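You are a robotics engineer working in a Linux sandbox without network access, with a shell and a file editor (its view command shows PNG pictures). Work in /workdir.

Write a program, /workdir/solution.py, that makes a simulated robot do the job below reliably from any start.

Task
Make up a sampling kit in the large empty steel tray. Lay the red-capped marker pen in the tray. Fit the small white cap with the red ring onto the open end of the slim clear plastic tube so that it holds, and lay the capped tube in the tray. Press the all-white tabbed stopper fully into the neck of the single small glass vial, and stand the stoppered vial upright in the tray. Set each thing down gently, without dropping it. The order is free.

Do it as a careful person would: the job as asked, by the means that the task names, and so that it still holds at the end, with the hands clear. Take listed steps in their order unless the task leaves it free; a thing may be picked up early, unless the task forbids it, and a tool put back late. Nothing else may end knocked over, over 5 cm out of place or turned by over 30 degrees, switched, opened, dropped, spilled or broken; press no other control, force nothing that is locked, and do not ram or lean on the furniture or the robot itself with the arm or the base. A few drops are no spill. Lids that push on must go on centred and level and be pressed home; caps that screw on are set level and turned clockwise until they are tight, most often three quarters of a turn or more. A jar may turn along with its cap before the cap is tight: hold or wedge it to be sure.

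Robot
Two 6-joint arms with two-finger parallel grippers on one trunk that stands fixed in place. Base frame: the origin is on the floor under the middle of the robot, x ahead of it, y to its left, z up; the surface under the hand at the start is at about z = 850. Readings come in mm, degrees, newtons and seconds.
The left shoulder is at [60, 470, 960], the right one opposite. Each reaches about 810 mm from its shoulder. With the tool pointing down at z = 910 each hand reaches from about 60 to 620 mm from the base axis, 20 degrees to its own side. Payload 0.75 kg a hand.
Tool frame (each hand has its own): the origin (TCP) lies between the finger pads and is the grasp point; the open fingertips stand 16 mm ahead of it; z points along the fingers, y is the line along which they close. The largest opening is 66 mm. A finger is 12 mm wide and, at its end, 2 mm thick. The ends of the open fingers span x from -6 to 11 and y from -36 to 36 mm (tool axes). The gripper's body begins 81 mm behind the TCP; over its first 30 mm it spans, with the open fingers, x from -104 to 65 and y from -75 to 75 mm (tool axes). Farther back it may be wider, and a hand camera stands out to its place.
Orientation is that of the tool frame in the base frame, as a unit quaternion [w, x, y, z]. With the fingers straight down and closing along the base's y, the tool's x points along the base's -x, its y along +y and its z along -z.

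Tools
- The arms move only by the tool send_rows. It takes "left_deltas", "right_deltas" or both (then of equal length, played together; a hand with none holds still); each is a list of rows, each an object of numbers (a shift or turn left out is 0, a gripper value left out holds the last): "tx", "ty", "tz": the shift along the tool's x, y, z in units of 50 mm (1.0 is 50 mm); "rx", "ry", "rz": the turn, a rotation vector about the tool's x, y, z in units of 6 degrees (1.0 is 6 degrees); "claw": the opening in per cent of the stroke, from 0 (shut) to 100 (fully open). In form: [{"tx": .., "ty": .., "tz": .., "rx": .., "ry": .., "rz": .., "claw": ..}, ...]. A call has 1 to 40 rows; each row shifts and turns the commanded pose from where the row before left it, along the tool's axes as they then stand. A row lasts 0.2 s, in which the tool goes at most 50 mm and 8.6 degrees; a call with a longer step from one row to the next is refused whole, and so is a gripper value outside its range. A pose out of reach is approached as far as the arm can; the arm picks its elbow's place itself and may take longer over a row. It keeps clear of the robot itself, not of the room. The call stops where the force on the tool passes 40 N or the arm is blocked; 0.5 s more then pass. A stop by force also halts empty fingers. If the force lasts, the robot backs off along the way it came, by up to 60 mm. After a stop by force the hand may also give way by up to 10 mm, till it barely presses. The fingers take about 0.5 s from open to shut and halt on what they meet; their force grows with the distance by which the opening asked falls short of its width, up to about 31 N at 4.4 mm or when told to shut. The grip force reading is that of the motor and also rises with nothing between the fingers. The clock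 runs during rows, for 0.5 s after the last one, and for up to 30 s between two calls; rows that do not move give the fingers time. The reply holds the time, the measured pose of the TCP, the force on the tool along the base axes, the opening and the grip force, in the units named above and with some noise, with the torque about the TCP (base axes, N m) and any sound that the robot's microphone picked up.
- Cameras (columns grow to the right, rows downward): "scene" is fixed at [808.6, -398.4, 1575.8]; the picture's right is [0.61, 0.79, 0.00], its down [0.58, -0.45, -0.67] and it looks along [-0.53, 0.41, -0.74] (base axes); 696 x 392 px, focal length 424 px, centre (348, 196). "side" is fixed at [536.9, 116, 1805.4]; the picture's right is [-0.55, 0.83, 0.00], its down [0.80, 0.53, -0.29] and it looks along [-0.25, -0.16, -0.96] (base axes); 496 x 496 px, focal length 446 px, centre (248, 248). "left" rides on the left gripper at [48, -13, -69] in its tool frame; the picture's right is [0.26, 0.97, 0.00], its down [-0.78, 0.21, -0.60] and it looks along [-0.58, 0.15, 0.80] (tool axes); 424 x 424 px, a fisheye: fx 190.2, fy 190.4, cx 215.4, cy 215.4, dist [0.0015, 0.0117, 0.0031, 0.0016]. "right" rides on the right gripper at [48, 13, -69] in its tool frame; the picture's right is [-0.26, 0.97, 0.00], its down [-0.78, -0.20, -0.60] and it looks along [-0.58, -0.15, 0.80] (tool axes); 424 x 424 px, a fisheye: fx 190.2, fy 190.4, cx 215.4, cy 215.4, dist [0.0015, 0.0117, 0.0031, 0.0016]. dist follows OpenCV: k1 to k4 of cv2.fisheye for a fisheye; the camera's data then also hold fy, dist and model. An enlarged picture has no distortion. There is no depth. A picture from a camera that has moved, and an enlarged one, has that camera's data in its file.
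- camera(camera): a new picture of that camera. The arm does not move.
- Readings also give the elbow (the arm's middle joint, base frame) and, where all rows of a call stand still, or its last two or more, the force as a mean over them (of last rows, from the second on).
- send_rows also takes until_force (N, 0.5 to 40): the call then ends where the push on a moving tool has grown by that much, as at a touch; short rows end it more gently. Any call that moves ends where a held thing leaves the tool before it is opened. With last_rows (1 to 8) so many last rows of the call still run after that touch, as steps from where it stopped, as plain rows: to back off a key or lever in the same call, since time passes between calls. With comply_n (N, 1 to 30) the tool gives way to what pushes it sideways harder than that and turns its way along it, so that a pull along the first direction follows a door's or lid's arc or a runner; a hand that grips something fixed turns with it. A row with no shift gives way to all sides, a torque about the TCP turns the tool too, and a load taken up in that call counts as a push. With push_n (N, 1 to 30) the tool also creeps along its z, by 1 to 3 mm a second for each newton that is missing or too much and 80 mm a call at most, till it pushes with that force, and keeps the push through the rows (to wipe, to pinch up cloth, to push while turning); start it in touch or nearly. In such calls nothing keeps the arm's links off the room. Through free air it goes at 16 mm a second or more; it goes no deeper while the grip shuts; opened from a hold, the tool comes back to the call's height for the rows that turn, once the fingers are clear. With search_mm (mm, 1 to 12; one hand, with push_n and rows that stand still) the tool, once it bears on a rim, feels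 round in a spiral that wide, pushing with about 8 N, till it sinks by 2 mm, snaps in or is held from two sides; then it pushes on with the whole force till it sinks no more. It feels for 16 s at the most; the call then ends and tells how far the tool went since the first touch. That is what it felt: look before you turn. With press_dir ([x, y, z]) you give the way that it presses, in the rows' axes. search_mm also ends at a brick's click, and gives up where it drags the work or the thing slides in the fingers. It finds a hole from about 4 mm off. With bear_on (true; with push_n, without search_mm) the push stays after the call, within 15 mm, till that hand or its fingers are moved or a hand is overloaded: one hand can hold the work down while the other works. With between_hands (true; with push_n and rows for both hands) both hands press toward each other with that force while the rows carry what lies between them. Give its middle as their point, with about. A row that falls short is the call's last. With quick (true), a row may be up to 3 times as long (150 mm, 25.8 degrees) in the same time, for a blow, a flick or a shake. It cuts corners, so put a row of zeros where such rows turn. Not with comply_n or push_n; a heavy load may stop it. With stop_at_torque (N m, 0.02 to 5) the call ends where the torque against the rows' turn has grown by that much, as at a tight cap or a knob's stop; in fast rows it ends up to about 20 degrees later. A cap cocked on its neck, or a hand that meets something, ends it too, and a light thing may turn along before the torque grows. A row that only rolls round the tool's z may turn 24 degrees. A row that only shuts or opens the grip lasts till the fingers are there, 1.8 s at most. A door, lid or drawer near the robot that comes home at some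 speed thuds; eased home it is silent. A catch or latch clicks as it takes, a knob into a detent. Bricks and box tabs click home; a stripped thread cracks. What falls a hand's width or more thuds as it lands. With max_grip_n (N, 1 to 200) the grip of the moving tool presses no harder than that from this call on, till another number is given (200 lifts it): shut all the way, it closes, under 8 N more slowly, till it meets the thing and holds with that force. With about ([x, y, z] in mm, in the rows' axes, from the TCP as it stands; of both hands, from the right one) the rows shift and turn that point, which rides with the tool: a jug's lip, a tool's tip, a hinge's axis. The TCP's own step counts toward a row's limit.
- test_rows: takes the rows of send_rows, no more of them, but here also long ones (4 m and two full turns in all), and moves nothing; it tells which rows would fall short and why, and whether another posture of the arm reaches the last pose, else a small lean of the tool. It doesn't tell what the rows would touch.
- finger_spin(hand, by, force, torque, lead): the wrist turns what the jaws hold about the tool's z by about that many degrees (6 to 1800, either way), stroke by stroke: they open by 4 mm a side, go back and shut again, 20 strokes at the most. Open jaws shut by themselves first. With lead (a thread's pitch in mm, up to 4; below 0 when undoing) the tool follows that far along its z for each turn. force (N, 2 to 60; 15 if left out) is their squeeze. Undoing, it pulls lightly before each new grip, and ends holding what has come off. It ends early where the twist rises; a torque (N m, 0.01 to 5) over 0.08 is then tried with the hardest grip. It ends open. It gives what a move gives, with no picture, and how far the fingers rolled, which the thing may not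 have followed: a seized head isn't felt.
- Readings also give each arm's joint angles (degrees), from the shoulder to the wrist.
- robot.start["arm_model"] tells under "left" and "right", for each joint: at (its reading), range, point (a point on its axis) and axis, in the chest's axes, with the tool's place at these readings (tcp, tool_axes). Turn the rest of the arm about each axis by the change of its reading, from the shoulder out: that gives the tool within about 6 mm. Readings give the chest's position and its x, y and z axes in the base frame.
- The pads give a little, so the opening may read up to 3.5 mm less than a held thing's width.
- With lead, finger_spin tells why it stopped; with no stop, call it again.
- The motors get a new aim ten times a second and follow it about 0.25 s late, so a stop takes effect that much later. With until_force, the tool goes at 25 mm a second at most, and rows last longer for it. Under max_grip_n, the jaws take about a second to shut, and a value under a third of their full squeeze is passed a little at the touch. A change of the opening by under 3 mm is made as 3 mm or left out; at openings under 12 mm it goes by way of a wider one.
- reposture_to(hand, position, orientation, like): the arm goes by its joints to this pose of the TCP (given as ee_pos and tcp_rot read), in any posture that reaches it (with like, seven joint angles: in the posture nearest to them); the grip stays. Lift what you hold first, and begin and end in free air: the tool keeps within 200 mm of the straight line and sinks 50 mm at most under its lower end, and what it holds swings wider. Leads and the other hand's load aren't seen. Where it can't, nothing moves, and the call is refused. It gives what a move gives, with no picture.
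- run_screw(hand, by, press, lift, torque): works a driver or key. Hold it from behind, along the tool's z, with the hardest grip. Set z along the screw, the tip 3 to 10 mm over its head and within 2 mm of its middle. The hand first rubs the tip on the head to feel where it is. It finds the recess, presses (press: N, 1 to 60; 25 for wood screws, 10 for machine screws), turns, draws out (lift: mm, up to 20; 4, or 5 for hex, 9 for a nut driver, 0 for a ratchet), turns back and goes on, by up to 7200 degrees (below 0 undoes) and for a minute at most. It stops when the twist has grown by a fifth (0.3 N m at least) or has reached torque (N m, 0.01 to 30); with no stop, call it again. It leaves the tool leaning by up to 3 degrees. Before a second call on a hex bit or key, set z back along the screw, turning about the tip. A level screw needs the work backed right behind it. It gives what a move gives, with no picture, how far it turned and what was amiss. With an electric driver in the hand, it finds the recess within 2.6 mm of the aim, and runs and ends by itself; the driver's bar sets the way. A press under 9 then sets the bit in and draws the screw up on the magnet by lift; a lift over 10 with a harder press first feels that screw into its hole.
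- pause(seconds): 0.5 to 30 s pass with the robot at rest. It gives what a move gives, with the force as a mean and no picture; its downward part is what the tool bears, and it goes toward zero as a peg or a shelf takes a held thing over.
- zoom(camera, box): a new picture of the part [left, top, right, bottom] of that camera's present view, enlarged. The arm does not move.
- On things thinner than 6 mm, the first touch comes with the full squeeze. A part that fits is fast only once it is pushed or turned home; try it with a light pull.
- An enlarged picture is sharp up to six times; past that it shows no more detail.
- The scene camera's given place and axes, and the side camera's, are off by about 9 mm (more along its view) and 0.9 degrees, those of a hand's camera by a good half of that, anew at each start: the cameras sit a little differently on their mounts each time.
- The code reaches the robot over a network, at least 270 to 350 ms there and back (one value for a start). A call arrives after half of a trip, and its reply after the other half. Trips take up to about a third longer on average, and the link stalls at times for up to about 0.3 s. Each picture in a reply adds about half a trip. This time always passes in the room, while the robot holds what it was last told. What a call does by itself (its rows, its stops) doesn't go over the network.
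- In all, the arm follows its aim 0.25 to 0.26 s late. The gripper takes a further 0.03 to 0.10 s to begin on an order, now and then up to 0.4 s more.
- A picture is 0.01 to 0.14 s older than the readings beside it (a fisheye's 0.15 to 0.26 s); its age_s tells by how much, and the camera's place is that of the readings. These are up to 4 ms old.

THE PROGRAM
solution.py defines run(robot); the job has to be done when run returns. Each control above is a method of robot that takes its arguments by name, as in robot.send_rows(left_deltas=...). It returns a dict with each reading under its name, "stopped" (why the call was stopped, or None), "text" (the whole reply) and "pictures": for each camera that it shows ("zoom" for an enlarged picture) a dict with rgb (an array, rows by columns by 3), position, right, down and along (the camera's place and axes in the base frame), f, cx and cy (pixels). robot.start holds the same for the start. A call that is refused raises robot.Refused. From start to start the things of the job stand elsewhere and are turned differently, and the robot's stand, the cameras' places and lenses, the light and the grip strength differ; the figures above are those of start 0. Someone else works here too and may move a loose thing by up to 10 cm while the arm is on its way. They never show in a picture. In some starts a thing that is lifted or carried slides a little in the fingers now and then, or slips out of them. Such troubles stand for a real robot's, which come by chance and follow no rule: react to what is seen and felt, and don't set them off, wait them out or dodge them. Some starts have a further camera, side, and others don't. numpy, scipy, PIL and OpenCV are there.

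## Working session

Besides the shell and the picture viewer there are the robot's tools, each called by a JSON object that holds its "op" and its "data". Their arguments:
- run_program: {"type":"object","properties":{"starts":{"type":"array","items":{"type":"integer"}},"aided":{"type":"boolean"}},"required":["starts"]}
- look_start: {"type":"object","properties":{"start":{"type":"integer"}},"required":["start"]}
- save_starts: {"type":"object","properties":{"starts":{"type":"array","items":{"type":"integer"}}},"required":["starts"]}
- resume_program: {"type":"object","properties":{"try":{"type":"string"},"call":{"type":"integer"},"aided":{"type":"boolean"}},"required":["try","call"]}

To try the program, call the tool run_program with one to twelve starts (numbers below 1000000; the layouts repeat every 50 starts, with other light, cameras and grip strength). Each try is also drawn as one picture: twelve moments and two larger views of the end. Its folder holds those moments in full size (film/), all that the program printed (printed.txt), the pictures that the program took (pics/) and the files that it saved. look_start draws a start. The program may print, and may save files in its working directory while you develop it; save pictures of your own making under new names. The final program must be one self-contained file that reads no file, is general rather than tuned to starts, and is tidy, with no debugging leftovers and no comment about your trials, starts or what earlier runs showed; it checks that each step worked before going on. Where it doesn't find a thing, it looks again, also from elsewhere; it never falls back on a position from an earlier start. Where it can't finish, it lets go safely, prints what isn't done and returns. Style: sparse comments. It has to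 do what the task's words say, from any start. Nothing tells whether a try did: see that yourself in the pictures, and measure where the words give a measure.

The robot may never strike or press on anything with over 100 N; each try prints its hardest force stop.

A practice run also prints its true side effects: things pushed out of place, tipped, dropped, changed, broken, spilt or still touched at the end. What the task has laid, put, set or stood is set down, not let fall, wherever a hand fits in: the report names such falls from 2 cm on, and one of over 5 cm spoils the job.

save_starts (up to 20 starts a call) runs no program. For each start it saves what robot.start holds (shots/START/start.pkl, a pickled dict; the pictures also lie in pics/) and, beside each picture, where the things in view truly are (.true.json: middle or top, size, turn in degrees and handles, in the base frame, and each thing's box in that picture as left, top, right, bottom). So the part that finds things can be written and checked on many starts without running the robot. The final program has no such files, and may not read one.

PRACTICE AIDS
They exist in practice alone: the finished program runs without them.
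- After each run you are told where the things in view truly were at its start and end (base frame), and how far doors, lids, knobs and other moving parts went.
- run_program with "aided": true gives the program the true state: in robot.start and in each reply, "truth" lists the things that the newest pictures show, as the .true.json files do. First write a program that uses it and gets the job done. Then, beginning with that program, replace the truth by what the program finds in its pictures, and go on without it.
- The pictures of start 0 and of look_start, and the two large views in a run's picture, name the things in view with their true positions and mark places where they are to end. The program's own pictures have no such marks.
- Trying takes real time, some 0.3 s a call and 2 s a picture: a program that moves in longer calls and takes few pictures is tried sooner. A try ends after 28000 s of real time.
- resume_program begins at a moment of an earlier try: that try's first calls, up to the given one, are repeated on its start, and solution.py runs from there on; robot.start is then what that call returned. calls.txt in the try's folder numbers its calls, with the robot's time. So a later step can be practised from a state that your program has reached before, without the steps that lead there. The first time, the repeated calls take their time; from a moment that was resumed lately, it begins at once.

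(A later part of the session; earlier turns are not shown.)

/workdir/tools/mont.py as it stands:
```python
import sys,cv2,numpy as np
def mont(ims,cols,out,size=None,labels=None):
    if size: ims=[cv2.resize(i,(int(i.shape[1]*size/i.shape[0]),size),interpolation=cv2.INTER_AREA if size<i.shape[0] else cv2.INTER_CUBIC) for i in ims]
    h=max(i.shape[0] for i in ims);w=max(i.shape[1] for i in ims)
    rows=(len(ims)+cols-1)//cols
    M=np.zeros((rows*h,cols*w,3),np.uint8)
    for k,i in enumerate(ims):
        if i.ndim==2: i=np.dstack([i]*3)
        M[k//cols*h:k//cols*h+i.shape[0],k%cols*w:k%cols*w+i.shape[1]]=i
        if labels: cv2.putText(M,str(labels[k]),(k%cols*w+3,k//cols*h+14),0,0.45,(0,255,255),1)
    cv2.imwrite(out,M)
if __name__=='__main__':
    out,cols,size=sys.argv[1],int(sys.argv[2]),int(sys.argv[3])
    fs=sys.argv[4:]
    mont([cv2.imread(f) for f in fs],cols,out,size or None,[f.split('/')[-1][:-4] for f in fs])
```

```bash
cd /workdir && cat src/30_shapes.py src/40_arm.py
```

```text
# The things of the job. The z axis of each is its long axis; standing things start at their foot.

def rim(length, width, radius, z, inward):
    """The sides of a rounded rectangle, lighter on the inside or on the outside."""
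    corners = []
    for k, (sx, sy) in enumerate(((1, 1), (-1, 1), (-1, -1), (1, -1))):
        a = np.radians(90 * k + np.linspace(0, 90, 4))
        corners += [(sx * (length / 2 - radius) + radius * c, sy * (width / 2 - radius) + radius * s, z)
                    for c, s in zip(np.cos(a), np.sin(a))]
    return [([a, b], LIGHT, inward * unit(np.cross(UP, np.subtract(b, a))))
            for a, b in zip(corners, corners[1:] + corners[:1])]


def beads(radius, low, high):
    return [(0, 0, z, radius) for z in np.linspace(low, high, int((high - low) / 8) + 2)]


class Dish(Shape):
    def distance(self, points):
        beyond = abs(points[..., :2]) - [88, 48]
        to_wall = np.linalg.norm(beyond.clip(0), axis=-1) + beyond.max(-1).clip(None, 0) - 13
        return np.hypot(to_wall, (points[..., 2] - 19).clip(0)) - 3

    def hides(self, points, eye):
        at_rim = points + (eye - points) * (20.5 - points[:, 2:]) / (eye[2] - points[:, 2:])
        return (points[:, 2] < 10) & np.any(abs(at_rim[:, :2]) > [97, 57], 1)


TRAY = Dish(
    wires=rim(206, 126, 15, 20.5, 1) + rim(197, 117, 10.5, 20.5, -1) + rim(196, 116, 10, 2.5, 1),
    balls=[(x, y, z, 3) for x, y in Shape(wires=rim(202, 122, 13, 0, 1), step=7).rows[:, :2] for z in (10, 19)], step=4)
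MARKER = Shape(
    rings=[(8.5, -67.5, RED, 0, 1), (8.5, -59.2, RED, 0, -1), (9, 21.3, RED, 0, 1), (6.5, 67.5, RED, 0, -1)],
    walls=[(8.5, -67.5, 8.5, -59.2, RED, -1), (8.5, -59.2, 8.5, 18.5), (9, 21.3, 9, 62.5, RED, -1)],
    solids=[(8.5, -67.5, 21.3), (9, 21.3, 62.5), (6.5, 62.5, 67.5)], balls=beads(9, -60, 60), step=2.5)
WINGS = [([(x, s * 9.5, -0.7), (x, s * 14.5, -0.7)], MILKY, (-x / 4.5, 0, 0)) for s in (-1, 1) for x in (-4.5, 4.5)] \
    + [([(-4.5, s * 14.5, -0.7), (4.5, s * 14.5, -0.7)], MILKY, (0, -s, 0)) for s in (-1, 1)]
TUBE = Shape(
    rings=[(10.5, -0.7, MILKY, -1, 0), (7.9, 0, MILKY, 1, 0), (8.6, -92.5, MILKY, -1, 0)],
    walls=[(8.8, -92, 8.85, -2, MILKY, -1), (2, -104, 2.2, -95, MILKY, -1)], wires=WINGS,
    balls=beads(9, -95, -5), step=1.5)
CAP = Shape(
    rings=[(7.3, 0.2), (8.1, 6.3), (9, 14.8, RED, 0, 1), (8.41, 23.3, RED, 0, -1), (8.4, 27), (2, 28, LIGHT, 1, 0)],
    walls=[(7.3, 0.5, 7.3, 6.3), (8.1, 6.3, 8.1, 14.8), (9, 14.8, 9, 22.8, RED, -1), (8.4, 23.3, 8.4, 27)],
    solids=[(7.3, 0, 6.3), (8.1, 6.3, 14.8), (9, 14.8, 22.8), (8.4, 22.8, 27)], balls=beads(9, 9, 20), step=1)
STOPPER = Shape(
    rings=[(6.3, 0.2), (10, 12.4), (9.85, 13.7, LIGHT, -1, 0), (3.7, 13.7)], walls=[(6.3, 0.5, 7, 12.4)],
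    solids=[(6.3, 0, 12.4), (10, 12.4, 13.4), (9.85, 13.4, 13.7)], balls=beads(10, 10, 12), step=1)
TAB = Shape(wires=[([(6.4, -3.7, 19.5), (10, -3.7, 19.5), (10, 3.7, 19.5), (6.4, 3.7, 19.5), (6.4, -3.7, 19.5)],),
                   ([(6.4, -3.7, 13.7), (6.4, 3.7, 13.7)],),
                   *(([(x, y, 13.7), (x, y, 19.5)],) for x in (6.4, 10) for y in (-3.7, 3.7))], step=0.5)
VIAL = Shape(
    rings=[(12, 1), (10, 41.5), (10, 44.3), (8.5, 44.8, LIGHT, 1, 0), (7.5, 44.8, LIGHT, -1, 0)],
    walls=[(12, 2, 12, 32)], solids=[(12, 1, 32), (10, 41.5, 44.3)], balls=beads(12, 12, 35), step=1)


def finger_outline(width):
    wires = []
    for s in (-1, 1):
        y = s * width / 2
        a, b, c, d, e = (10.3, y + s * 12.7, -26), (4.95, y + s * 1.57, 0), (4.95, y, 0), (-4.95, y, 0), \
            (-11.5, y + s * 1.72, -20)
        wires += [([a, b], LIGHT, (1, s, 0)), ([b, c], LIGHT, (0, 0, 1)), ([c, d], LIGHT, (0, -s, 0.3)),
                  ([d, e], LIGHT, (-1, -s, 0))]
    return Shape(wires=wires, step=1)


def hand_balls(width):
    fingers = [(x, s * (width / 2 + 1.6 + 0.43 * back), -back, 0.5) for s in (-1, 1)
               for back in (0, 7, 15, 25, 37, 50, 65, 80) for x in (5 + 0.2 * back, -5 - 0.33 * min(back, 45))]
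    body = [(0, y, -115, 24) for y in (-52, -26, 0, 26, 52)]
    return np.array(fingers + body + [(42, 0, -95, 24), (-82, 0, -122, 28), (-45, 0, -130, 22), (0, 0, -155, 45),
                                      (0, 0, -215, 42)])


def behind_fingers(points, eye, width):
    """Whether a finger, taken as a wedge, lies between the eye and each point, all in the hand's frame."""
    hidden = np.zeros(points.shape[:-1], bool)
    for s in (-1, 1):
        normals = np.array([(0, 0, 1), (0, -s, 0), (0, s, 0.43), (1, 0, 0.2), (-1, 0, 0.33)])
        limits = np.array([0, -width / 2, width / 2 + 1.6, 5, 5]) + 0.6
        room, rate = limits - normals @ eye, (points - eye) @ normals.T
        share = room / np.where(abs(rate) < 1e-9, 1e-9, rate)
        hidden |= np.where(rate < 0, share, 0).max(-1) < np.where(rate >= 0, share, 1).min(-1).clip(None, 1)
    return hidden


def placed(place, balls):
    """Balls (x, y, z, radius) as they lie for one pose or many."""
    centres = balls[:, :3] @ np.swapaxes(place[..., :3, :3], -1, -2) + place[..., None, :3, 3]
    return np.concatenate([centres, np.broadcast_to(balls[:, 3:], centres.shape[:-1] + (1,))], -1)


# The arms. The hand's frame has the tool's axes and lies midway between the fingertips.

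STROKE = 66.0


class Chain:
    """An arm's joints: azimuth, lean of the upper arm, elbow, forearm roll, wrist pitch and wrist roll."""
    LOW = np.array([-150, -60, 35, -150, 16, -165])
    HIGH = np.array([150, 76, 155, 150, 118, 165])

    def __init__(self, start, side):
        model = start['arm_model'][side]
        points = np.array([model['point'][k] for k in (1, 3, 5)] + [model['tcp']]) + start['chest position']
        self.shoulder = points[0]
        self.upper, self.fore, self.hand = np.linalg.norm(np.diff(points, axis=0), axis=1)

    def links(self, q):
        """Axes and far end of the upper arm, the forearm and the hand."""
        upper = Rotation.from_euler('ZY', q[..., :2], degrees=True).as_matrix()
        fore = upper @ turn(q[..., 2:3] * [0, 1, 0])
        hand = fore @ Rotation.from_euler('ZYZ', q[..., 3:], degrees=True).as_matrix()
        elbow = self.shoulder + self.upper * upper[..., 2]
        wrist = elbow + self.fore * fore[..., 2]
        return (upper, elbow), (fore, wrist), (hand, wrist + self.hand * hand[..., 2])

    def forward(self, q):
        return pose(*self.links(q)[2][::-1])

    def solve(self, place):
        x, y, z = np.moveaxis(place[..., :3, 3] - self.hand * place[..., :3, 2] - self.shoulder, -1, 0)
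        cosine = (x * x + y * y + z * z - self.upper ** 2 - self.fore ** 2) / (2 * self.upper * self.fore)
        bend, azimuth = np.arccos(np.clip(cosine, -1, 1)), np.arctan2(y, x)
        lean = np.arctan2(np.hypot(x, y), z) - np.arctan2(np.sin(bend), self.upper / self.fore + np.cos(bend))
        fore = Rotation.from_euler('ZY', np.stack([azimuth, lean + bend], -1)).as_matrix()
        m = np.swapaxes(fore, -1, -2) @ place[..., :3, :3]
        return np.degrees(np.stack([azimuth, lean, bend, np.arctan2(m[..., 1, 2], m[..., 0, 2]),
                                    np.arccos(np.clip(m[..., 2, 2], -1, 1)),
                                    np.arctan2(m[..., 2, 1], -m[..., 2, 0])], -1))

    def allows(self, q, margin=0):
        return np.all((q > self.LOW + margin) & (q < self.HIGH - margin), -1)

    def play(self, q):
        """By how much each joint's command leads it at rest, and by how much more when it moves."""
        radius = np.linalg.norm((self.links(q)[1][1] - self.shoulder)[:2])
        return (np.array([0, (240 - radius) / 260, 0, 0, 0, 0]),
                np.array([0.11, np.interp(radius, [270, 440], [0.78, 1.08]), 0.33, 0.1, 0.1, 0.1]))


class Trouble(Exception):
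    pass


class Arm:
    # How far the true joints (degrees), fingertips (mm) and camera axes (degrees) may be from those read.
    DOUBT = np.array([2.5, 2.5, 2.5, 4, 3, 4, 1.5, 1.5, 1.5, 0.6, 0.6, 0.6])

    def __init__(self, robot, side, things):
        self.robot, self.side, self.things = robot, side, things
        self.chain, self.lens = Chain(robot.start, side), robot.start['pictures'][side]
        self.errors, self.load, self.held = np.zeros(12), None, None
        self.note(robot.start)
        self.nominal = inverse(self.chain.forward(self.joints)) @ given_place(self.lens)
        self.mount = inverse(self.tips(self.errors)) @ self.nominal

    def note(self, reply):
        axes = Rotation.from_quat(np.roll(reply[self.side + '_tcp_rot'], -1)).as_matrix()
        self.joints = self.chain.solve(pose(reply[self.side + '_ee_pos'], axes))
        self.width = reply[self.side + '_width']
        self.force = np.array(reply.get(self.side + '_mean force', reply[self.side + '_force']))

    @staticmethod
    def tips(errors):
        return pose(errors[6:9] + [2.8, 0, 15], turn(errors[9:]))

    def hand_at(self, joints, errors=None):
        errors = self.errors if errors is None else errors
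        return self.chain.forward(joints + errors[:6]) @ self.tips(errors)

    def joints_for(self, hand):
        return self.chain.solve(hand @ inverse(self.tips(self.errors))) - self.errors[:6]

    @property
    def hand(self):
        return self.hand_at(self.joints)

    def send(self, rows, **options):
        for first in range(0, len(rows), 40):
            reply = self.robot.send_rows(**{self.side + '_deltas': rows[first:first + 40]}, **options)
            self.note(reply)
            if reply['stopped']:
                break
        return reply

    def rows(self, aims):
        """Rows through these joint angles, starting at the first, with long steps divided."""
        aims = np.array(aims)
        while True:
            places = self.chain.forward(aims)
            steps = inverse(places[:-1]) @ places[1:]
            shifts, turns = steps[:, :3, 3] / 50, turn_of(steps[:, :3, :3]) / 6
            long = np.flatnonzero((np.linalg.norm(shifts, axis=1) > 0.85) | (np.linalg.norm(turns, axis=1) > 1.35))
            if not len(long):
                return [dict(zip(('tx', 'ty', 'tz', 'rx', 'ry', 'rz'), row))
                        for row in np.hstack([shifts, turns]).tolist()]
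            aims = np.insert(aims, long + 1, (aims[long] + aims[long + 1]) / 2, 0)

    def follow(self, path):
        """Leads each joint by its friction's play, then eases off so that the next move starts from slack."""
        aims = [self.joints + self.chain.play(self.joints)[0]]
        for before, q in zip([self.joints, *path], path):
            sag, play = self.chain.play(q)
            aims.append(q + sag + play * np.clip((q - before) / 0.1, -1, 1))
        reply = self.send(self.rows(aims + aims[-1:] * 3 + [q + sag]))
        if reply['stopped']:
            raise Trouble(f'the {self.side} arm stopped: {reply["stopped"]}')

    def straight(self, goal, step):
        start = self.hand
        shift, rotation = goal[:3, 3] - start[:3, 3], turn_of(goal[:3, :3] @ start[:3, :3].T)
        count = int(max(np.linalg.norm(shift) / step, np.linalg.norm(rotation) / 4)) + 1
        share = np.arange(1, count + 1)[:, None] / count
        return self.joints_for(pose(start[:3, 3] + share * shift, turn(share * rotation) @ start[:3, :3]))

    def reach(self, goal, within=None, step=15):
        for _ in range(4):
            self.follow(self.straight(goal, step))
            if within is None or np.linalg.norm(self.hand[:3, 3] - goal[:3, 3]) < within:
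                break

    def obstacles(self, *spared):
        return np.vstack([[0, 0, 0, 0]] + [placed(thing.place, thing.shape.balls) for thing in self.things
                                           if thing.place is not None and thing not in (self.load, *spared)])

    def effort(self, hands, width, *spared):
        """How awkward each pose of the hand is; infinite where it is out of reach or would touch something."""
        cost = np.full(hands.shape[:-2], np.inf)
        good = hands[..., 2, 2] < -0.1
        good[good] = self.chain.allows(self.joints_for(hands[good]), 5) if good.any() else []
        if not good.any():
            return cost
        hands = hands[good]
        q, balls = self.joints_for(hands), placed(hands, hand_balls(width))
        gaps = [648 - balls[..., 0] + (BENCH + 130 - balls[..., 2]).clip(0), 3 * (balls[..., 2] - BENCH - balls[..., 3])]
        for thing in self.things:
            if thing.place is not None and thing not in spared:
                gaps.append(thing.shape.distance(apply(inverse(thing.place), balls[..., :3])) - balls[..., 3])
        gap = (np.min(gaps, 0) - 8 * (balls[..., 3] > 1)).min(1)
        terms = [np.degrees(np.arccos(np.clip(-hands[:, 2, 2], -1, 1))) / 40, (62 - q[:, 2]).clip(0) / 15,
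                 (35 - q[:, 4]).clip(0) / 15, q[:, 3] / 150, q[:, 5] / 250, (11 - gap).clip(0) / 4]
        free = (gap > 3) & self.chain.allows(self.joints_for(shifted(hands @ along(-45), 20 * UP)))
        cost[good] = np.where(free, np.sum(np.square(terms), 0), np.inf)
        return cost

    def travel(self, goal, level=65):
        """Up, across by the joints and down, with hand and load this high over the bench and clear of things."""
        end = self.joints_for(goal)
        hands = self.hand_at(np.linspace(self.joints, end, int(abs(end - self.joints).max() / 3.5) + 2))
        balls, others = hand_balls(self.width), self.obstacles()
        if self.load:
            balls = np.vstack([balls, placed(self.held, self.load.shape.balls)])
        balls = placed(hands, balls)[:, :, None]
        near = np.linalg.norm(balls[..., :2] - others[:, :2], axis=-1) < balls[..., 3] + others[:, 3] + 30
        floor = np.maximum(near * (others[:, 2] + others[:, 3] + 14), BENCH + level)
        lift = maximum_filter1d((floor - balls[..., 2] + balls[..., 3]).max((1, 2)).clip(0), 3)
        hands = shifted(hands, np.outer(lift, UP))
        if lift[0] > 3:
            self.reach(hands[0], step=20)
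        self.follow(self.joints_for(hands[1:]))
        if lift[-1] > 3:
            self.reach(goal)

    def park(self):
        goal = pose([270, 0.85 * self.chain.shoulder[1], BENCH + 220], DOWN)
        if np.linalg.norm(self.hand[:3, 3] - goal[:3, 3]) > 40:
            self.travel(goal, 100)

    def open(self, width, **options):
        return self.send([{'claw': 100 * width / STROKE}] * 3, **options)

    def view(self, point=None, radius=None):
        """The hand camera's whole picture, or an enlarged one of this ball."""
        if point is None:
            picture = self.robot.camera(camera=self.side)['pictures'][self.side]
        else:
            picture = enlarged(self.robot, self.side, self.lens, self.hand @ self.mount, point, radius)
        self.joints = self.chain.solve(given_place(picture) @ inverse(self.nominal))
        back, eye, width, load, held = inverse(self.hand), self.mount[:3, 3], self.width, self.load, self.held

        def hides(points):
            points = apply(back, points)
            return behind_fingers(points, eye, width) | (
                load is not None and load.shape.hides(apply(inverse(held), points), apply(inverse(held), eye), 0.5))

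        return View(picture, self.hand @ self.mount, hides)
```

```bash
cd /workdir && cat src/50_calibration.py src/60_things.py
```

```text
# Calibration: the fingertips tell where a hand's camera sits, and looks at the tray tell the joints' errors.

CORNERS = np.array([(x, y, 20.5, 0) for x in (-100, 100) for y in (-60, 60)])


def learn_fingers(arm):
    view, shape = View(arm.view(arm.hand[:3, 3], 52).data, arm.mount), finger_outline(arm.width)
    guesses = pose(grid(range(-12, 13, 8), range(-12, 13, 8), range(-18, 19, 3)))
    score, place = best_fit(view, shape, [p for _, p in sweep(view, shape, guesses, 8, 0.7)[:6]], 10, 0.05,
                            (10, 8, 6, 4, 3, 2))
    if score > 0.6:
        arm.mount = pose(-place[:3, 3]) @ arm.mount
    return score > 0.6


class Calibration:
    def __init__(self, arms, tray):
        self.arms, self.tray, self.seen = arms, tray, []
        self.doubt = np.concatenate([Arm.DOUBT, Arm.DOUBT, [15, 15, 2]])
        self.errors, self.spread = np.zeros(27), np.diag(self.doubt ** 2)

    def tray_at(self, errors):
        return shifted(self.tray @ pose(axes=yawed(errors[26])), [*errors[24:26], 0])

    def relative(self, arm, joints, errors):
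        """The tray in the camera's frame."""
        own = errors[:24].reshape(2, 12)[self.arms.index(arm)]
        return inverse(arm.hand_at(joints, own) @ arm.mount) @ self.tray_at(errors)

    @staticmethod
    def offsets(relative, reference):
        """How far apart the corners show, in units of a sighting's scatter."""
        corners, others = placed(relative, CORNERS)[..., :3], placed(reference, CORNERS)[..., :3]
        distance = np.linalg.norm(others, axis=-1, keepdims=True)
        return ((unit(corners) - unit(others)) * distance / (0.6 + distance / 400)).reshape(-1, 12)

    def postures(self, arm, count=6000):
        """Joint angles from which the whole tray shows well."""
        place = RANDOM.uniform([220, -330, BENCH + 110], [560, 330, BENCH + 230], (count, 3))
        axes = turn(RANDOM.uniform(-50, 50, (count, 3)) * [1, 1, 0]) @ yawed(RANDOM.uniform(-180, 180, count)) @ DOWN
        hands = pose(place, axes)
        joints, balls = arm.joints_for(hands), placed(hands, hand_balls(STROKE))
        sight = (hands @ arm.mount)[:, :3, 3] - self.tray[:3, 3]
        joints = joints[arm.chain.allows(joints, 8) & ((balls[..., 2] - balls[..., 3]).min(1) > BENCH + 100)
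                        & ((balls[..., 0] + balls[..., 3]).max(1) < 590)
                        & (unit(sight)[:, 2] > 0.6) & (np.linalg.norm(sight, axis=1) < 400)]
        corners = placed(self.relative(arm, joints, self.errors), CORNERS * [1.1, 1.1, 1, 1])[..., :3]
        hidden = behind_fingers(apply(arm.mount, corners), arm.mount[:3, 3], STROKE)
        return joints[np.all((unit(corners)[..., 2] > 0.6) & (unit(corners)[..., 1] < 0.5) & ~hidden, 1)]

    def next_posture(self, arm):
        joints = self.postures(arm)
        relative = self.relative(arm, joints, self.errors)
        slopes = np.stack([10 * self.offsets(self.relative(arm, joints, self.errors + 0.1 * step), relative)
                           for step in np.eye(27)], -1)
        gain = np.linalg.slogdet(np.eye(12) + slopes @ self.spread @ np.swapaxes(slopes, 1, 2))[1]
        return joints[np.argmax(gain + RANDOM.uniform(0, 0.5, len(gain)))]

    def sight(self, arm, joints, picture, count):
        view = View(picture, np.eye(4), lambda p: behind_fingers(apply(arm.mount, p), arm.mount[:3, 3], STROKE))
        guesses = [self.relative(arm, joints, errors)
                   for errors in RANDOM.multivariate_normal(self.errors, 2 * self.spread, count)]
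        found = [place for _, place in sweep(view, TRAY, guesses, 40, 2, level=False)[:8]]
        score, place = best_fit(view, TRAY, found, 15, 6, (5, 4, 3, 3, 2, 2, 1.5))
        return [(arm, joints, place)] if score > 0.5 else []

    def misses(self, errors):
        return np.vstack([self.offsets(self.relative(arm, joints, errors), place) for arm, joints, place in self.seen])

    def solve(self):
        def residuals(errors):
            off = self.misses(errors)
            return np.append(off / (1 + (off ** 2).sum(1, keepdims=True) / 30) ** 0.25, errors / self.doubt)

        if self.seen:
            result = least_squares(residuals, self.errors)
            self.errors, self.spread = result.x, inverse(result.jac.T @ result.jac)
        for arm, errors in zip(self.arms, self.errors[:24].reshape(2, 12)):
            arm.errors = errors

    def run(self):
        """Whether both arms' sightings agree on one tray."""
        pictures = []
        for arm in self.arms:
            for _ in range(10):
                if sum(entry[0] is arm for entry in self.seen) < 7:
                    arm.travel(arm.hand_at(self.next_posture(arm)), 100)
                    picture = arm.view().data
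                    pictures.append((arm, arm.joints, picture))
                    self.seen += self.sight(*pictures[-1], 200)
                    self.solve()
            arm.park()
        self.seen = [entry for taken in pictures for entry in self.sight(*taken, 10)]
        self.solve()
        agreed = [entry[0] for entry in self.seen] and np.linalg.norm(self.misses(self.errors), axis=1) < 5
        return all(sum(entry[0] is arm and good for entry, good in zip(self.seen, agreed)) >= 6 for arm in self.arms)


# Where the things are, and how they can be held.

LYING = turn([0, 90, 0])
SPINS = pose(axes=yawed(np.arange(0, 360, 12)))
REGION = grid([170, 680], [-400, 400], [BENCH])


def grips(heights, pitches, depth):
    """Hand poses in a thing's frame: the fingertips pass a point of its axis by depth, at a pitch to that axis."""
    height, pitch = grid(heights, [*pitches, *(-p for p in pitches if p)]).T
    return pose(np.outer(height, UP), turn(np.outer(pitch, [0, 1, 0])) @ DOWN) @ along(depth)


def resting(height, pitch=0, middle=0):
    return pose([0, 0, BENCH + height], turn([0, pitch, 0])) @ along(-middle)


class Thing:
    def __init__(self, name, shape, width, holds, rests):
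        self.name, self.shape, self.width, self.grips, self.rests, self.place = name, shape, width, holds, rests, None

    @property
    def middle(self):
        return apply(self.place, self.shape.middle)

    def candidates(self, view, rests, taken, count=3):
        """The likeliest places of the thing in a wide view."""
        large = self.shape.radius > 40
        cell = min(100 if large else 60, (view.eye[2] - BENCH) / 6)
        spots = grid(np.arange(160 + cell / 2, 680, cell), np.arange(-400 + cell / 2, 400, cell), [0])
        turned = [pose(axes=yawed(yaw)) @ rest for rest in rests
                  for yaw in range(0, 360, 5 if large else 360 if abs(rest[2, 2]) > 0.99 else 20)]
        found = []
        for _, place in sweep(view, self.shape, shifted(np.array(turned), spots[:, None]).reshape(-1, 4, 4), cell,
                              2.2 if large else 1, taken=taken)[:200]:
            middle = apply(place, self.shape.middle)
            if len(found) < count and all(np.linalg.norm(middle - apply(p, self.shape.middle)) > 20 for p in found):
                found.append(place)
        return [fit(view, self.shape, place, [5, 5, 0.01], [0.01, 0.01, 4], (4, 3, 2)) for place in found]

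    def locate(self, view, doubt):
        """Support and pose of the best match within doubt mm of the thing's place."""
        steps = 12 * np.arange(-round(doubt / 12), round(doubt / 12) + 1)
        yaws = [0] if self.place[2, 2] > 0.99 and self.shape.radius < 40 else np.arange(-doubt, doubt + 1, 3) / 2
        guesses = np.array([spun(self.place, yawed(yaw), self.middle) for yaw in yaws])
        guesses = shifted(guesses, grid(steps, steps, [-3, 0, 3])[:, None]).reshape(-1, 4, 4)
        found = sweep(view, self.shape, guesses, 12, 0.5 + self.shape.radius / 120)
        return best_fit(view, self.shape, [place for _, place in found[:6]], [5, 5, 2], [0.5, 0.5, 4])


def things_of_the_job():
    across = (45, 60, 75, 90, 105, 120, 135)
    return [Thing('tray', TRAY, None, None, [resting(0)]),
            Thing('marker', MARKER, 18, grips((-42, -20, 0, 40), across, 4.5), [resting(9, 90)]),
            Thing('cap', CAP, 18, grips([19.5], (0, 12, 24, 36, 48), 3), [resting(0), resting(8.5, 87, 14)]),
            Thing('vial', VIAL, 24, grips([25], (0, 15, 30, 40, 50), 6), [resting(0), resting(12, 90, 22)]),
            Thing('stopper', STOPPER, 20, grips([13], (0, 12, 24, 36, 48), 3), [resting(0), resting(8, 73, 6)]),
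            Thing('tube', TUBE, 17.7, grips((-70, -46, -22), across, 4.5), [resting(9.6, 89, -52)])]
```

```bash
cd /workdir && cat src/70_handling.py tools/harness.py tools/build.py exp/e6.py
```

```text
# Finding, taking and setting down.

GAP = 13


class Bench:
    def __init__(self, robot):
        self.robot, self.things, self.corrections = robot, things_of_the_job(), {}
        self.tray, self.marker, self.cap, self.vial, self.stopper, self.tube = self.things
        self.arms = self.left, self.right = [Arm(robot, side, self.things) for side in ('left', 'right')]

    def overview(self, camera):
        for arm in self.arms:
            arm.park()
        picture = mosaic(self.robot, camera, REGION)
        return View(picture, shifted(given_place(picture), self.corrections.get(camera, np.zeros(3))))

    def survey(self):
        view = self.overview('scene')
        for thing in self.things:
            thing.place = thing.candidates(view, thing.rests[:1], self.left.obstacles(thing))[0]
        for arm in self.arms:
            learn_fingers(arm)
        calibration = Calibration(self.arms, self.tray.place)
        if not calibration.run():
            raise Trouble('the looks at the tray do not agree')
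        self.corrections['scene'] = calibration.tray_at(calibration.errors)[:3, 3] - self.tray.place[:3, 3]
        for thing in self.things:
            thing.place = shifted(thing.place, self.corrections['scene'])
        self.tray.place = calibration.tray_at(calibration.errors)

    def look(self, arm, thing, doubt):
        score, place = thing.locate(arm.view(thing.middle, thing.shape.radius + doubt), doubt)
        if score > 0.5:
            thing.place = place
        return score > 0.5

    def clear_for(self, arm):
        for other in self.arms:
            if other is not arm and other.load is None:
                other.park()

    def inspect(self, thing):
        hands = thing.place @ SPINS[:, None] @ thing.grips[abs(thing.grips[:, 2, 3] - thing.shape.middle[2]) < 15]
        costs = np.array([arm.effort(hands @ along(-30), STROKE, thing) for arm in self.arms])
        side, spin, grip = np.unravel_index(costs.argmin(), costs.shape)
        if not np.isfinite(costs.min()):
            return False
        arm = self.arms[side]
        self.clear_for(arm)
        arm.travel(hands[spin, grip] @ along(-50 - thing.shape.radius / 2))
        return self.look(arm, thing, 24)

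    def room(self, thing, places):
        """How far the thing would be from all others at each place."""
        balls = placed(places, thing.shape.balls)
        return np.min([(other.shape.distance(apply(inverse(other.place), balls[..., :3])) - balls[..., 3]).min(-1)
                       for other in self.things if other is not thing and other.place is not None], 0)

    def places(self, thing, frame, low, high, count):
        """Resting places at random in a box of a frame, with their cost."""
        spots = RANDOM.uniform(low, high, (4000, 2))
        places = frame @ pose(np.pad(spots, ((0, 0), (0, 1))), yawed(RANDOM.uniform(0, 360, 4000))) @ thing.rests[0]
        room = self.room(thing, places)
        return places[room > 5][:count], ((16 - room[room > 5][:count]).clip(0) / 6) ** 2

    def tray_places(self, thing):
        frame = shifted(self.tray.place, [0, 0, 1 - BENCH])
        places, costs = self.places(thing, frame, [-85, -45], [85, 45], 150)
        if thing.shape.radius > 40:
            middles = apply(inverse(self.tray.place), (places @ [*thing.shape.middle, 1])[:, :3])
            costs += ((places[:, :3, 2] @ frame[:3, 1]) / 0.4) ** 2 + ((18 - abs(middles[:, 1])).clip(0) / 14) ** 2
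        return places, costs

    def bench_places(self, thing):
        places, costs = self.places(thing, np.eye(4), [270, -130], [420, 130], 400)
        outside = np.any(abs(apply(inverse(self.tray.place), places[:, :3, 3])[:, :2]) > [103, 63], 1)
        return places[outside][:80], costs[outside][:80]

    def plan(self, thing, goals, arms):
        """The arm, the hand's pose at the thing and that at the next stop, and whether this stop is a goal."""
        holder = next((arm for arm in self.arms if arm.load is thing), None)
        holds = thing.grips if holder is None else np.concatenate([thing.grips, [inverse(holder.held)]])
        strain = ((holds[:, 2, 3] - thing.shape.middle[2]) / 50) ** 2

        def efforts(arm, places, costs):
            hands = places[:, None, None] @ SPINS[:, None] @ holds
            return arm.effort(hands, thing.width + GAP, thing) + costs[:, None, None] + strain / 2, hands

        def options(stops, direct):
            for arm, (costs, hands) in stops.items():
                if holder is None:
                    taking, starts = efforts(arm, thing.place[None], np.zeros(1))
                    spin, grip = np.unravel_index((taking[0] + costs.min((0, 1))).argmin(), taking[0].shape)
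                    cost, start = taking[0, spin, grip], starts[0, spin, grip]
                else:
                    cost, start, grip = 0 if arm is holder else np.inf, None, -1
                stop = np.unravel_index(costs[..., grip].argmin(), costs.shape[:2])
                yield cost + costs[(*stop, grip)], arm, start, hands[(*stop, grip)], direct

        ends = {arm: efforts(arm, *goals) for arm in arms}
        best = min(options(ends, True), key=lambda option: option[0])
        if best[0] > 4:
            spots = self.bench_places(thing)
            relays = {arm: efforts(arm, *spots) for arm in self.arms}
            onward = np.min([(relays[arm][0] + ends[arm][0].min((0, 1))).min((1, 2)) for arm in arms], 0)
            relays = {arm: (costs + onward[:, None, None] + 1, hands) for arm, (costs, hands) in relays.items()}
            best = min(best, *options(relays, False), key=lambda option: option[0])
        if not np.isfinite(best[0]):
            raise Trouble(f'no way to move the {thing.name}')
        return best[1:]

    def see_held(self, arm):
        thing = arm.load
        if arm.width < thing.width - 6:
            raise Trouble(f'the {thing.name} is not in the hand')
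        hand, shape = arm.hand, thing.shape
        view = arm.view(apply(hand @ arm.held, shape.middle), shape.radius + 6)
        view = View(view.data, arm.mount, lambda points: behind_fingers(points, arm.mount[:3, 3], thing.width))
        guesses = [spun(shifted(arm.held, [x, 0, z]), turn([0, pitch, 0]), np.array([0, 0, -4]))
                   for x, z, pitch in grid([-4, 0, 4], [-3, 0, 3], range(-12, 13, 3))]
        found = sweep(view, shape, guesses, 6, 0.5 + shape.radius / 120, level=False)
        score, held = best_fit(view, shape, [place for _, place in found[:6]], [3, 1, 3], [2, 5, 2])
        if score > 0.45:
            arm.held = held
        return score > 0.45

    def take(self, arm, thing, hand):
        grip = inverse(thing.place) @ hand
        self.clear_for(arm)
        arm.open(thing.width + GAP)
        arm.travel(hand @ along(-45), 55)
        if not self.look(arm, thing, 10):
            raise Trouble(f'the {thing.name} is not where it was')
        arm.reach(thing.place @ grip @ along(-22), within=2.5)
        if not self.look(arm, thing, 5):
            raise Trouble(f'the {thing.name} is not where it was')
        arm.reach(thing.place @ grip, within=1.5, step=8)
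        arm.open(0)
        arm.load, arm.held = thing, inverse(arm.hand) @ thing.place
        arm.held = shifted(arm.held, [0, -apply(arm.held, grip[2, 3] * UP)[1], 0])
        arm.reach(shifted(arm.hand, 14 * UP), step=7)
        self.see_held(arm)

    def release(self, arm):
        thing = arm.load
        thing.place, arm.load = arm.hand @ arm.held, None
        arm.open(thing.width + GAP)
        arm.reach(arm.hand @ along(-45), step=10)

    def put(self, arm, hand):
        thing, place = arm.load, hand @ arm.held
        arm.travel(shifted(hand, 30 * UP), 30)
        self.see_held(arm)
        hand = place @ inverse(arm.held)
        arm.reach(shifted(hand, 8 * UP), within=2.5)
        arm.reach(shifted(hand, -1.5 * UP), step=3)
        self.release(arm)
        if not self.look(arm, thing, 10):
            raise Trouble(f'the {thing.name} did not stay where it was put')

    def fetch(self, thing, goals, arms):
        """Gets the thing into a hand that can bring it to a goal. Gives that arm and the hand's pose there."""
        for _ in range(8):
            arm, start, stop, direct = self.plan(thing, goals, arms)
            if start is not None:
                self.take(arm, thing, start)
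            elif direct:
                return arm, stop
            else:
                self.put(arm, stop)
        raise Trouble(f'no grip found on the {thing.name}')


# ---- dev harness ----
import pickle,time,traceback
FULL={'marker':'marker pen','tube':'plastic reservoir tube','cap':'red-ringed cap','stopper':'white tabbed stopper','vial':'empty glass vial','tray':'steel instrument tray'}
class Log:
    def __init__(s,robot):
        s.r=robot; s.start=robot.start; s.Refused=robot.Refused; s.log=[]; s.tag=None; s.truth={}; s.t=0; s.extra=[]
        s.add('start',{},robot.start)
    def add(s,n,k,r):
        d={a:b for a,b in r.items() if a!='pictures'}
        d['pics']={c:{a:b for a,b in p.items() if a!='rgb'} for c,p in r.get('pictures',{}).items()}
        s.t=r.get('t',s.t)
        for t in r.get('truth') or []:
            if 'centre' in t: s.truth[t['name']]=t
        s.log.append((n,k,d,s.tag))
        if r.get('stopped'): say('STOP',r['stopped'])
    def __getattr__(s,n):
        if n.startswith('__'): raise AttributeError(n)
        def f(**k):
            r=getattr(s.r,n)(**k); s.add(n,k,r); return r
        return f
    def __reduce__(s): return (_getlog,())
    def save(s): pickle.dump(s.log,open('log.pkl','wb')); pickle.dump(s.extra,open('extra.pkl','wb'))
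LOG=None
def _getlog(): return LOG
def say(*a):
    with open('diag.txt','a') as f: print('#%d t%.0f'%(len(LOG.log)-1,LOG.t) if LOG else '',*a,file=f)
def record(kind,**k): LOG.extra.append(dict(kind=kind,call=len(LOG.log)-1,**k))
def err(thing,place):
    t=LOG.truth.get(FULL[thing.name])
    if not t or place is None: return ''
    m={'marker':0,'tube':-52,'cap':14,'stopper':10,'vial':22.4,'tray':11}[thing.name]
    return '%s tilt %.1f/%d'%((apply(place,[0,0,m])-t['centre']).round(1),angle(place[:3,2],UP),t['tilt'])
def wrap(cls,name):
    def deco(f):
        old=getattr(cls,name); setattr(cls,name,lambda *a,**k:f(old,*a,**k))
    return deco
_best=best_fit; LAST=[None]
def best_fit(view,shape,*a,**k):
    r=_best(view,shape,*a,**k); LAST[0]=r; return r
@wrap(Bench,'look')
def _(old,s,arm,thing,*a,**k):
    prior=thing.place; r=old(s,arm,thing,*a,**k); sc,p=LAST[0]
    say('look',arm.side[0],thing.name,a,'%.2f'%sc,'moved',p is not None and (apply(p,thing.shape.middle)-apply(prior,thing.shape.middle)).round(1),'err',err(thing,p))
    record('look',name=thing.name,side=arm.side,hand=arm.hand,mount=arm.mount,width=arm.width,prior=prior,place=p,score=sc,args=a,truth=LOG.truth.get(FULL[thing.name]),shape=[n for n,v in globals().items() if v is thing.shape][0],held=arm.held if arm.load else None); return r
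@wrap(Bench,'see_held')
def _(old,s,arm,*a,**k):
    prior=arm.held; thing=arm.load; r=old(s,arm,*a,**k); sc,p=LAST[0]
    say('held',arm.side[0],thing.name,'w%.1f'%arm.width,'%.2f'%sc,'moved',(apply(p,thing.shape.middle)-apply(prior,thing.shape.middle)).round(1),turn_of(p[:3,:3]@prior[:3,:3].T).round(1),'err',err(thing,arm.hand@p))
    record('held',name=thing.name,side=arm.side,hand=arm.hand,mount=arm.mount,width=arm.width,prior=prior,place=p,score=sc,truth=LOG.truth.get(FULL[thing.name]),shape=[n for n,v in globals().items() if v is thing.shape][0]); return r
@wrap(Calibration,'run')
def _(old,s):
    r=old(s); say('cal',r,len(s.seen),np.linalg.norm(s.misses(s.errors),axis=1).round(1),s.errors[24:]); return r
@wrap(Arm,'reach')
def _(old,s,goal,*a,**k):
    n=len(LOG.log); old(s,goal,*a,**k); record('reach',side=s.side,n=len(LOG.log)-n,off=s.hand[:3,3]-goal[:3,3],q=s.joints,k=k)
def checkpoint(state,name):
    pickle.dump(state,open(f'state_{name}.pkl','wb')); say('CHECKPOINT',name)
def freeze(b):
    return dict(things={t.name:t.place for t in b.things},corr=b.corrections,start={k:v for k,v in b.robot.start.items()},truth=LOG.truth,
        arms=[dict(errors=a.errors,mount=a.mount,held=a.held,load=a.load and a.load.name,joints=a.joints,width=a.width) for a in b.arms])
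def thaw(cls,robot,file):
    d=pickle.load(open(file,'rb')); robot.start=d['start']; b=cls(robot); b.corrections=d['corr']; LOG.truth={**d['truth'],**LOG.truth}
    for t in b.things: t.place=d['things'].get(t.name)
    for a,s in zip(b.arms,d['arms']): a.__dict__.update(s); a.load=s['load'] and getattr(b,s['load'])
    return b
np.set_printoptions(precision=2,suppress=True,linewidth=200)
_run=run
def run(robot):
    global LOG
    robot=LOG=Log(robot)
    try: _run(robot)
    except Exception: say(traceback.format_exc()); raise
    finally: robot.save(); say('end; cpu %.0f'%time.process_time())
import sys,glob
args=[a for a in sys.argv[1:] if not a.startswith('-')]
fs=sorted(glob.glob('/workdir/src/*.py'))+args
if '--final' not in sys.argv: fs.append('/workdir/tools/harness.py')
s=''.join(open(f).read() for f in fs)
compile(s,'solution.py','exec'); open('/workdir/solution.py','w').write(s); print(len(s.splitlines()),'lines')


def aligned(arm,host,height):
    part=arm.hand@arm.held
    return pose(apply(host.place,height*UP),turn_between(part[:3,2],host.place[:3,2])@part[:3,:3])@inverse(arm.held)
def rel(arm,host):
    p=inverse(host.place)@arm.hand@arm.held
    return p[:3,3].round(2),round(angle(p[:3,2],UP),1)
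def run(robot):
    b=thaw(Bench,robot,'/workdir/runs/012_start1/state_a.pkl'); b.tube.place=None
    s,v,arm=b.stopper,b.vial,b.right
    s.place=pose(s.place[:3,3],yawed(-112))
    hands=s.place@pose(axes=yawed([0,180]))@s.grips[0]
    b.take(arm,s,hands[arm.effort(hands,33,s).argmin()])
    arm.travel(aligned(arm,v,45+25),30)
    b.see_held(arm); b.look(arm,v,10); say(rel(arm,v))
    arm.reach(aligned(arm,v,45+8),within=1.5)
    b.see_held(arm); b.look(arm,v,4); say(rel(arm,v))
    checkpoint(freeze(b),'b')
    for k in range(6):
        arm.reach(aligned(arm,v,45+3)); say('after move',rel(arm,v))
        b.look(arm,v,3); say(rel(arm,v))
        if np.linalg.norm(rel(arm,v)[0][:2])<0.5: break
    for k in range(12):
        r=arm.send([{'tz':2/50}]+[{}]*3); say(k,rel(arm,v),arm.force,r['right_moment'],arm.width,r['text'][-80:] if 'sound' in r['text'] else '')
        if k%3==2: b.see_held(arm); b.look(arm,v,3); say(rel(arm,v))
```

```bash
cd /workdir; cat tools/dev.py; ls runs; cat exp/e7.py; cat runs/013_start1/diag.txt
```

```text
import sys,glob,json,pickle,time; sys.path.insert(0,'/workdir/tools')
import os
for _f in sorted(glob.glob('/workdir/src/*.py')): exec(compile(open(_f).read(),_f,'exec'),globals())
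from mont import mont
np.set_printoptions(precision=2,suppress=True,linewidth=200)
def load(f):
    p=json.load(open(f[:-4]+'.json')); p={k:(np.array(v) if isinstance(v,list) else v) for k,v in p.items()}
    p['rgb']=cv2.imread(f)[:,:,::-1].copy(); return p
def stretch(im):
    lo,hi=np.percentile(im,[0.5,99.8]); return np.clip((im.astype(float)-lo)/(hi-lo)*255,0,255).astype(np.uint8)
def draw(view,items,s=2,crop=None,hidden=None):
    im=cv2.resize(stretch(view.data['rgb'][:,:,::-1]),None,fx=s,fy=s,interpolation=cv2.INTER_CUBIC); allp=[]
    for k,(shape,place) in enumerate(items):
        px=outline(view,shape,place)[1]; allp.append(px)
        for p in px:
            if abs(p).max()<5000: cv2.circle(im,tuple(int(round(x*16)) for x in ((p+.5)*s-.5)),18,[(0,255,0),(0,255,255),(255,0,255),(255,255,0)][k%4],-1,cv2.LINE_AA,4)
    if crop is not None:
        p=np.vstack(allp)*s; c=(p.min(0)+p.max(0))/2; w=(p.max(0)-p.min(0)).max()/2*(1+crop)
        im=cv2.getRectSubPix(im,(int(2*w),int(2*w)),tuple(c))
    return im
def true_things(r):
    return {t['name']:t for t in r['truth'] if 'centre' in t}
LIE=turn([0,90,0])
def true_pose(t):
    n=t['name']; c=np.array(t['centre'],float)
    if 'marker' in n: return pose(c,yawed(t['yaw'])@LIE)
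    if 'tube' in n: R=yawed(t['yaw']-90)@turn([0,89,0]); return pose(c+52*R[:,2],R)
    c[2]=t['foot_top_z'][0]; return pose(c,yawed(t['yaw']))
NAMES={'marker pen':MARKER,'plastic reservoir tube':TUBE,'red-ringed cap':CAP,'white tabbed stopper':STOPPER,'empty glass vial':VIAL,'steel instrument tray':TRAY}
def quat_R(q): return Rotation.from_quat([q[1],q[2],q[3],q[0]]).as_matrix()
def run_pics(run):
    "(log index, file) for each picture"
    L=pickle.load(open(f'{run}/log.pkl','rb')); fs=sorted(f for f in glob.glob(f'{run}/pics/*.png') if not os.path.basename(f).startswith('000'))
    idx=[i for i,l in enumerate(L) if i and l[2]['pics']]
    assert len(idx)==len(fs),(len(idx),len(fs))
    return L,list(zip(idx,fs))
class Replay:
    "serves the scene tiles of a run"
    def __init__(s,run,first=0):
        L,P=run_pics(run); s.L=L
        s.tiles=[f for i,f in P if i>=first and L[i][0]=='zoom' and L[i][1]['camera']=='scene']
        s.start={'pictures':{'scene':load(f'{run}/pics/000_scene.png')}}; s.k=0
    def zoom(s,**k):
        s.k+=1; return {'pictures':{'zoom':load(s.tiles[s.k-1])}}
SHORT=dict(zip(NAMES,('marker','tube','cap','stopper','vial','tray')))
def extras(runs,kind,name=None):
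    for run in runs:
        L,P=run_pics(run); P=dict(P)
        for e in pickle.load(open(run+'/extra.pkl','rb')):
            if e['kind']==kind and name in (None,e.get('name')):
                e['run']=run; e['file']=P.get(e['call']); yield e
def view_of(e,file=None):
    pic=load(file or e['file']); eye=e['mount'][:3,3]; back=inverse(e['hand']); w=e['width']
    if e['kind']=='held': return View(pic,e['mount'],lambda p:behind_fingers(p,eye,w+2))
    return View(pic,e['hand']@e['mount'],lambda p:behind_fingers(apply(back,p),eye,w))
003_start1
004_start1
005_start0
005_start11
006_start13
007_start0
007_start1
007_start2
007_start3
007_start4
007_start5
008_start0
008_start5
009_start5
010_start0
010_start16
010_start2
010_start7
011_start0
011_start16
011_start2
011_start21
011_start4
011_start7
012_start0
012_start1
012_start2
012_start3
013_start1
014_start1
014_start2
014_start3


def run(robot):
    b=Bench(robot)
    for arm in b.arms: arm.park()
    for arm,y in zip(b.arms,(200,-120)):
        arm.travel(pose([360,y,BENCH+120],DOWN),100)
        base=arm.joints.copy(); aim=base.copy(); amp=np.array([.5,2.0,1.2,.6,.6,.6])
        for s in np.r_[np.arange(1,7),np.arange(5,-7,-1),np.arange(-5,7),np.arange(5,-1,-1)]/6:
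            new=base+amp*s; r=arm.send(arm.rows([aim,new])+[{}]*3); aim=new
            record('ramp',side=arm.side,cmd=aim-base,q=arm.joints,w=np.r_[arm.force,r[arm.side+'_moment']])
        arm.park()
#3 t229 look r stopper (10,) 0.67 moved [0.  0.2 0.2] err [ 0.2 -1.5 -1.3] tilt 0.1/0
#5 t232 look r stopper (5,) 0.53 moved [-0.   0.2 -0.4] err [ 0.1 -1.3 -1.8] tilt 0.1/0
#11 t244 held r stopper w18.1 0.46 moved [ 0.5 -0.1 -0.9] [-0.7 -0.7 -0.4] err [ 0.6 -1.7 -0. ] tilt 0.9/0
#14 t250 held r stopper w18.1 0.43 moved [-0. -0.  0.] [-0.2  0.2 -0. ] err [ 1.1 -2.  -2.1] tilt 1.0/1
#15 t250 look r vial (10,) 0.83 moved [-0.6  0.6  0. ] err [-0.3 -2.2 -1.8] tilt 0.9/0
#15 t250 (array([ 1.42,  1.29, 71.24]), np.float64(0.2))
#18 t255 held r stopper w18.1 0.42 moved [0. 0. 0.] [-0.4  0.2 -0.4] err [ 1.4 -2.1 -1.6] tilt 1.1/1
#19 t255 look r vial (4,) 0.79 moved [ 0.2 -0.1  0.7] err [-0.1 -2.4 -1. ] tilt 0.9/0
#19 t255 (array([ 0.72,  1.27, 52.79]), np.float64(0.4))
#19 t255 CHECKPOINT b
#20 t259 after move (array([-2.76, -2.37, 47.03]), np.float64(0.4))
#21 t259 look r vial (3,) 0.76 moved [-0.1  0.2 -0.8] err [-0.1 -2.2 -1.8] tilt 0.8/0
#21 t259 (array([-1.98, -2.26, 47.91]), np.float64(0.5))
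#22 t262 after move (array([-0.08, -1.05, 47.42]), np.float64(0.1))
#23 t262 look r vial (3,) 0.78 moved [ 0.1  0.1 -0.3] err [-0.  -2.1 -2.1] tilt 1.0/0
#23 t262 (array([ 0.62, -0.64, 47.78]), np.float64(0.2))
#24 t265 after move (array([-0.3 ,  0.15, 46.66]), np.float64(0.2))
#25 t265 look r vial (3,) 0.79 moved [-0.1 -0.3  0.9] err [-0.1 -2.4 -1.2] tilt 0.9/0
#25 t265 (array([ 0.81,  0.98, 45.98]), np.float64(0.2))
#26 t267 after move (array([-1.94, -0.68, 47.27]), np.float64(0.1))
#27 t267 look r vial (3,) 0.77 moved [-0.   0.3 -0.6] err [-0.2 -2.1 -1.7] tilt 0.9/0
#27 t267 (array([-1.21, -0.67, 48.27]), np.float64(0.1))
#28 t270 after move (array([-1.07, -0.43, 49.04]), np.float64(0.1))
#29 t270 look r vial (3,) 0.79 moved [-0.1 -0.2  0.2] err [-0.2 -2.3 -1.6] tilt 0.9/0
#29 t270 (array([-0.24,  0.03, 48.88]), np.float64(0.1))
#30 t273 0 (array([-0.27,  0.44, 48.94]), np.float64(0.1)) [-0.18 -0.68  0.72] [-0.08, 0.26, 0.01] 18.1 
#31 t274 1 (array([ 0.62,  1.38, 48.72]), np.float64(0.5)) [1.27 0.33 2.95] [-0.15, 0.29, 0.04] 18.1 
#32 t276 2 (array([ 1.07,  1.89, 47.61]), np.float64(0.7)) [4.08 2.27 4.3 ] [-0.06, 0.22, 0.04] 18.1 
#33 t276 held r stopper w18.1 0.43 moved [ 0.  0. -0.] [-0.5  0.3 -0.4] err [ 1.1 -2.4 -2.3] tilt 1.0/1
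#34 t276 look r vial (3,) 0.79 moved [ 0.2 -0.  -0. ] err [-0.1 -2.3 -1.6] tilt 0.9/0
#34 t276 (array([ 1.53,  1.87, 47.56]), np.float64(0.7))
#35 t280 3 (array([ 0.48,  1.58, 47.02]), np.float64(0.6)) [-0.08 -1.1   3.06] [-0.15, 0.27, 0.03] 18.1 
#36 t281 4 (array([ 0.97,  2.54, 46.2 ]), np.float64(0.9)) [3.05 1.46 5.13] [-0.16, 0.3, 0.03] 18.1 
#37 t283 5 (array([ 1.  ,  2.6 , 45.09]), np.float64(1.1)) [2.49 1.67 5.91] [-0.19, 0.31, -0.02] 18.1 
#38 t283 held r stopper w18.1 0.41 moved [-0.  -0.   0.1] [-0.4  0.1 -0.4] err [ 1.  -1.6 -2. ] tilt 0.9/0
#39 t283 look r vial (3,) 0.79 moved [-0.3  0.1  0. ] err [-0.4 -2.2 -1.5] tilt 0.8/0
#39 t283 (array([ 1.92,  2.72, 44.91]), np.float64(1.0))
#40 t287 6 (array([ 1.74,  3.19, 44.75]), np.float64(1.3)) [ 0.12 -1.05  8.68] [-0.27, 0.3, 0.06] 18.1 
#41 t288 7 (array([ 2.24,  4.53, 44.4 ]), np.float64(1.5)) [ 5.64  3.6  13.29] [-0.25, 0.21, 0.05] 18.1 
#42 t290 8 (array([ 3.26,  5.11, 44.59]), np.float64(2.0)) [ 3.21  2.07 14.5 ] [-0.33, 0.24, 0.07] 18.1 
#43 t290 held r stopper w18.1 0.42 moved [-0.   0.  -0.1] [-0.4 -0.2 -0.4] err [ 1.  -1.9 -2.5] tilt 1.6/1
#44 t290 look r vial (3,) 0.63 moved [1.7 2.1 1.2] err [ 0.3 -2.2 -0.4] tilt 1.3/2
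#44 t290 (array([ 2.45,  3.24, 43.3 ]), np.float64(2.6))
#45 t294 9 (array([ 2.17,  3.57, 43.28]), np.float64(2.8)) [ 3.4   2.6  16.63] [-0.35, 0.2, 0.04] 18.1 
#46 t295 10 (array([ 3.1 ,  4.14, 42.85]), np.float64(3.2)) [ 3.22  3.01 18.19] [-0.37, 0.25, 0.09] 18.1 
#47 t297 11 (array([ 2.7 ,  3.87, 35.97]), np.float64(2.6)) [ 1.72  1.27 11.92] [-0.33, 0.27, 0.05] 18.0 
#48 t297 held r stopper w18.0 0.43 moved [-0.4  0.2 -1.5] [-0.3 -9.5 -0.4] err [-0.4 -3.2 -1.3] tilt 10.9/19
#49 t297 look r vial (3,) 0.84 moved [4.4 5.8 1.5] err [-0.3 -2.4  0.1] tilt 1.2/1
#49 t297 (array([-0.97, -1.75, 34.39]), np.float64(2.6))
#49 t297 end; cpu 9
```

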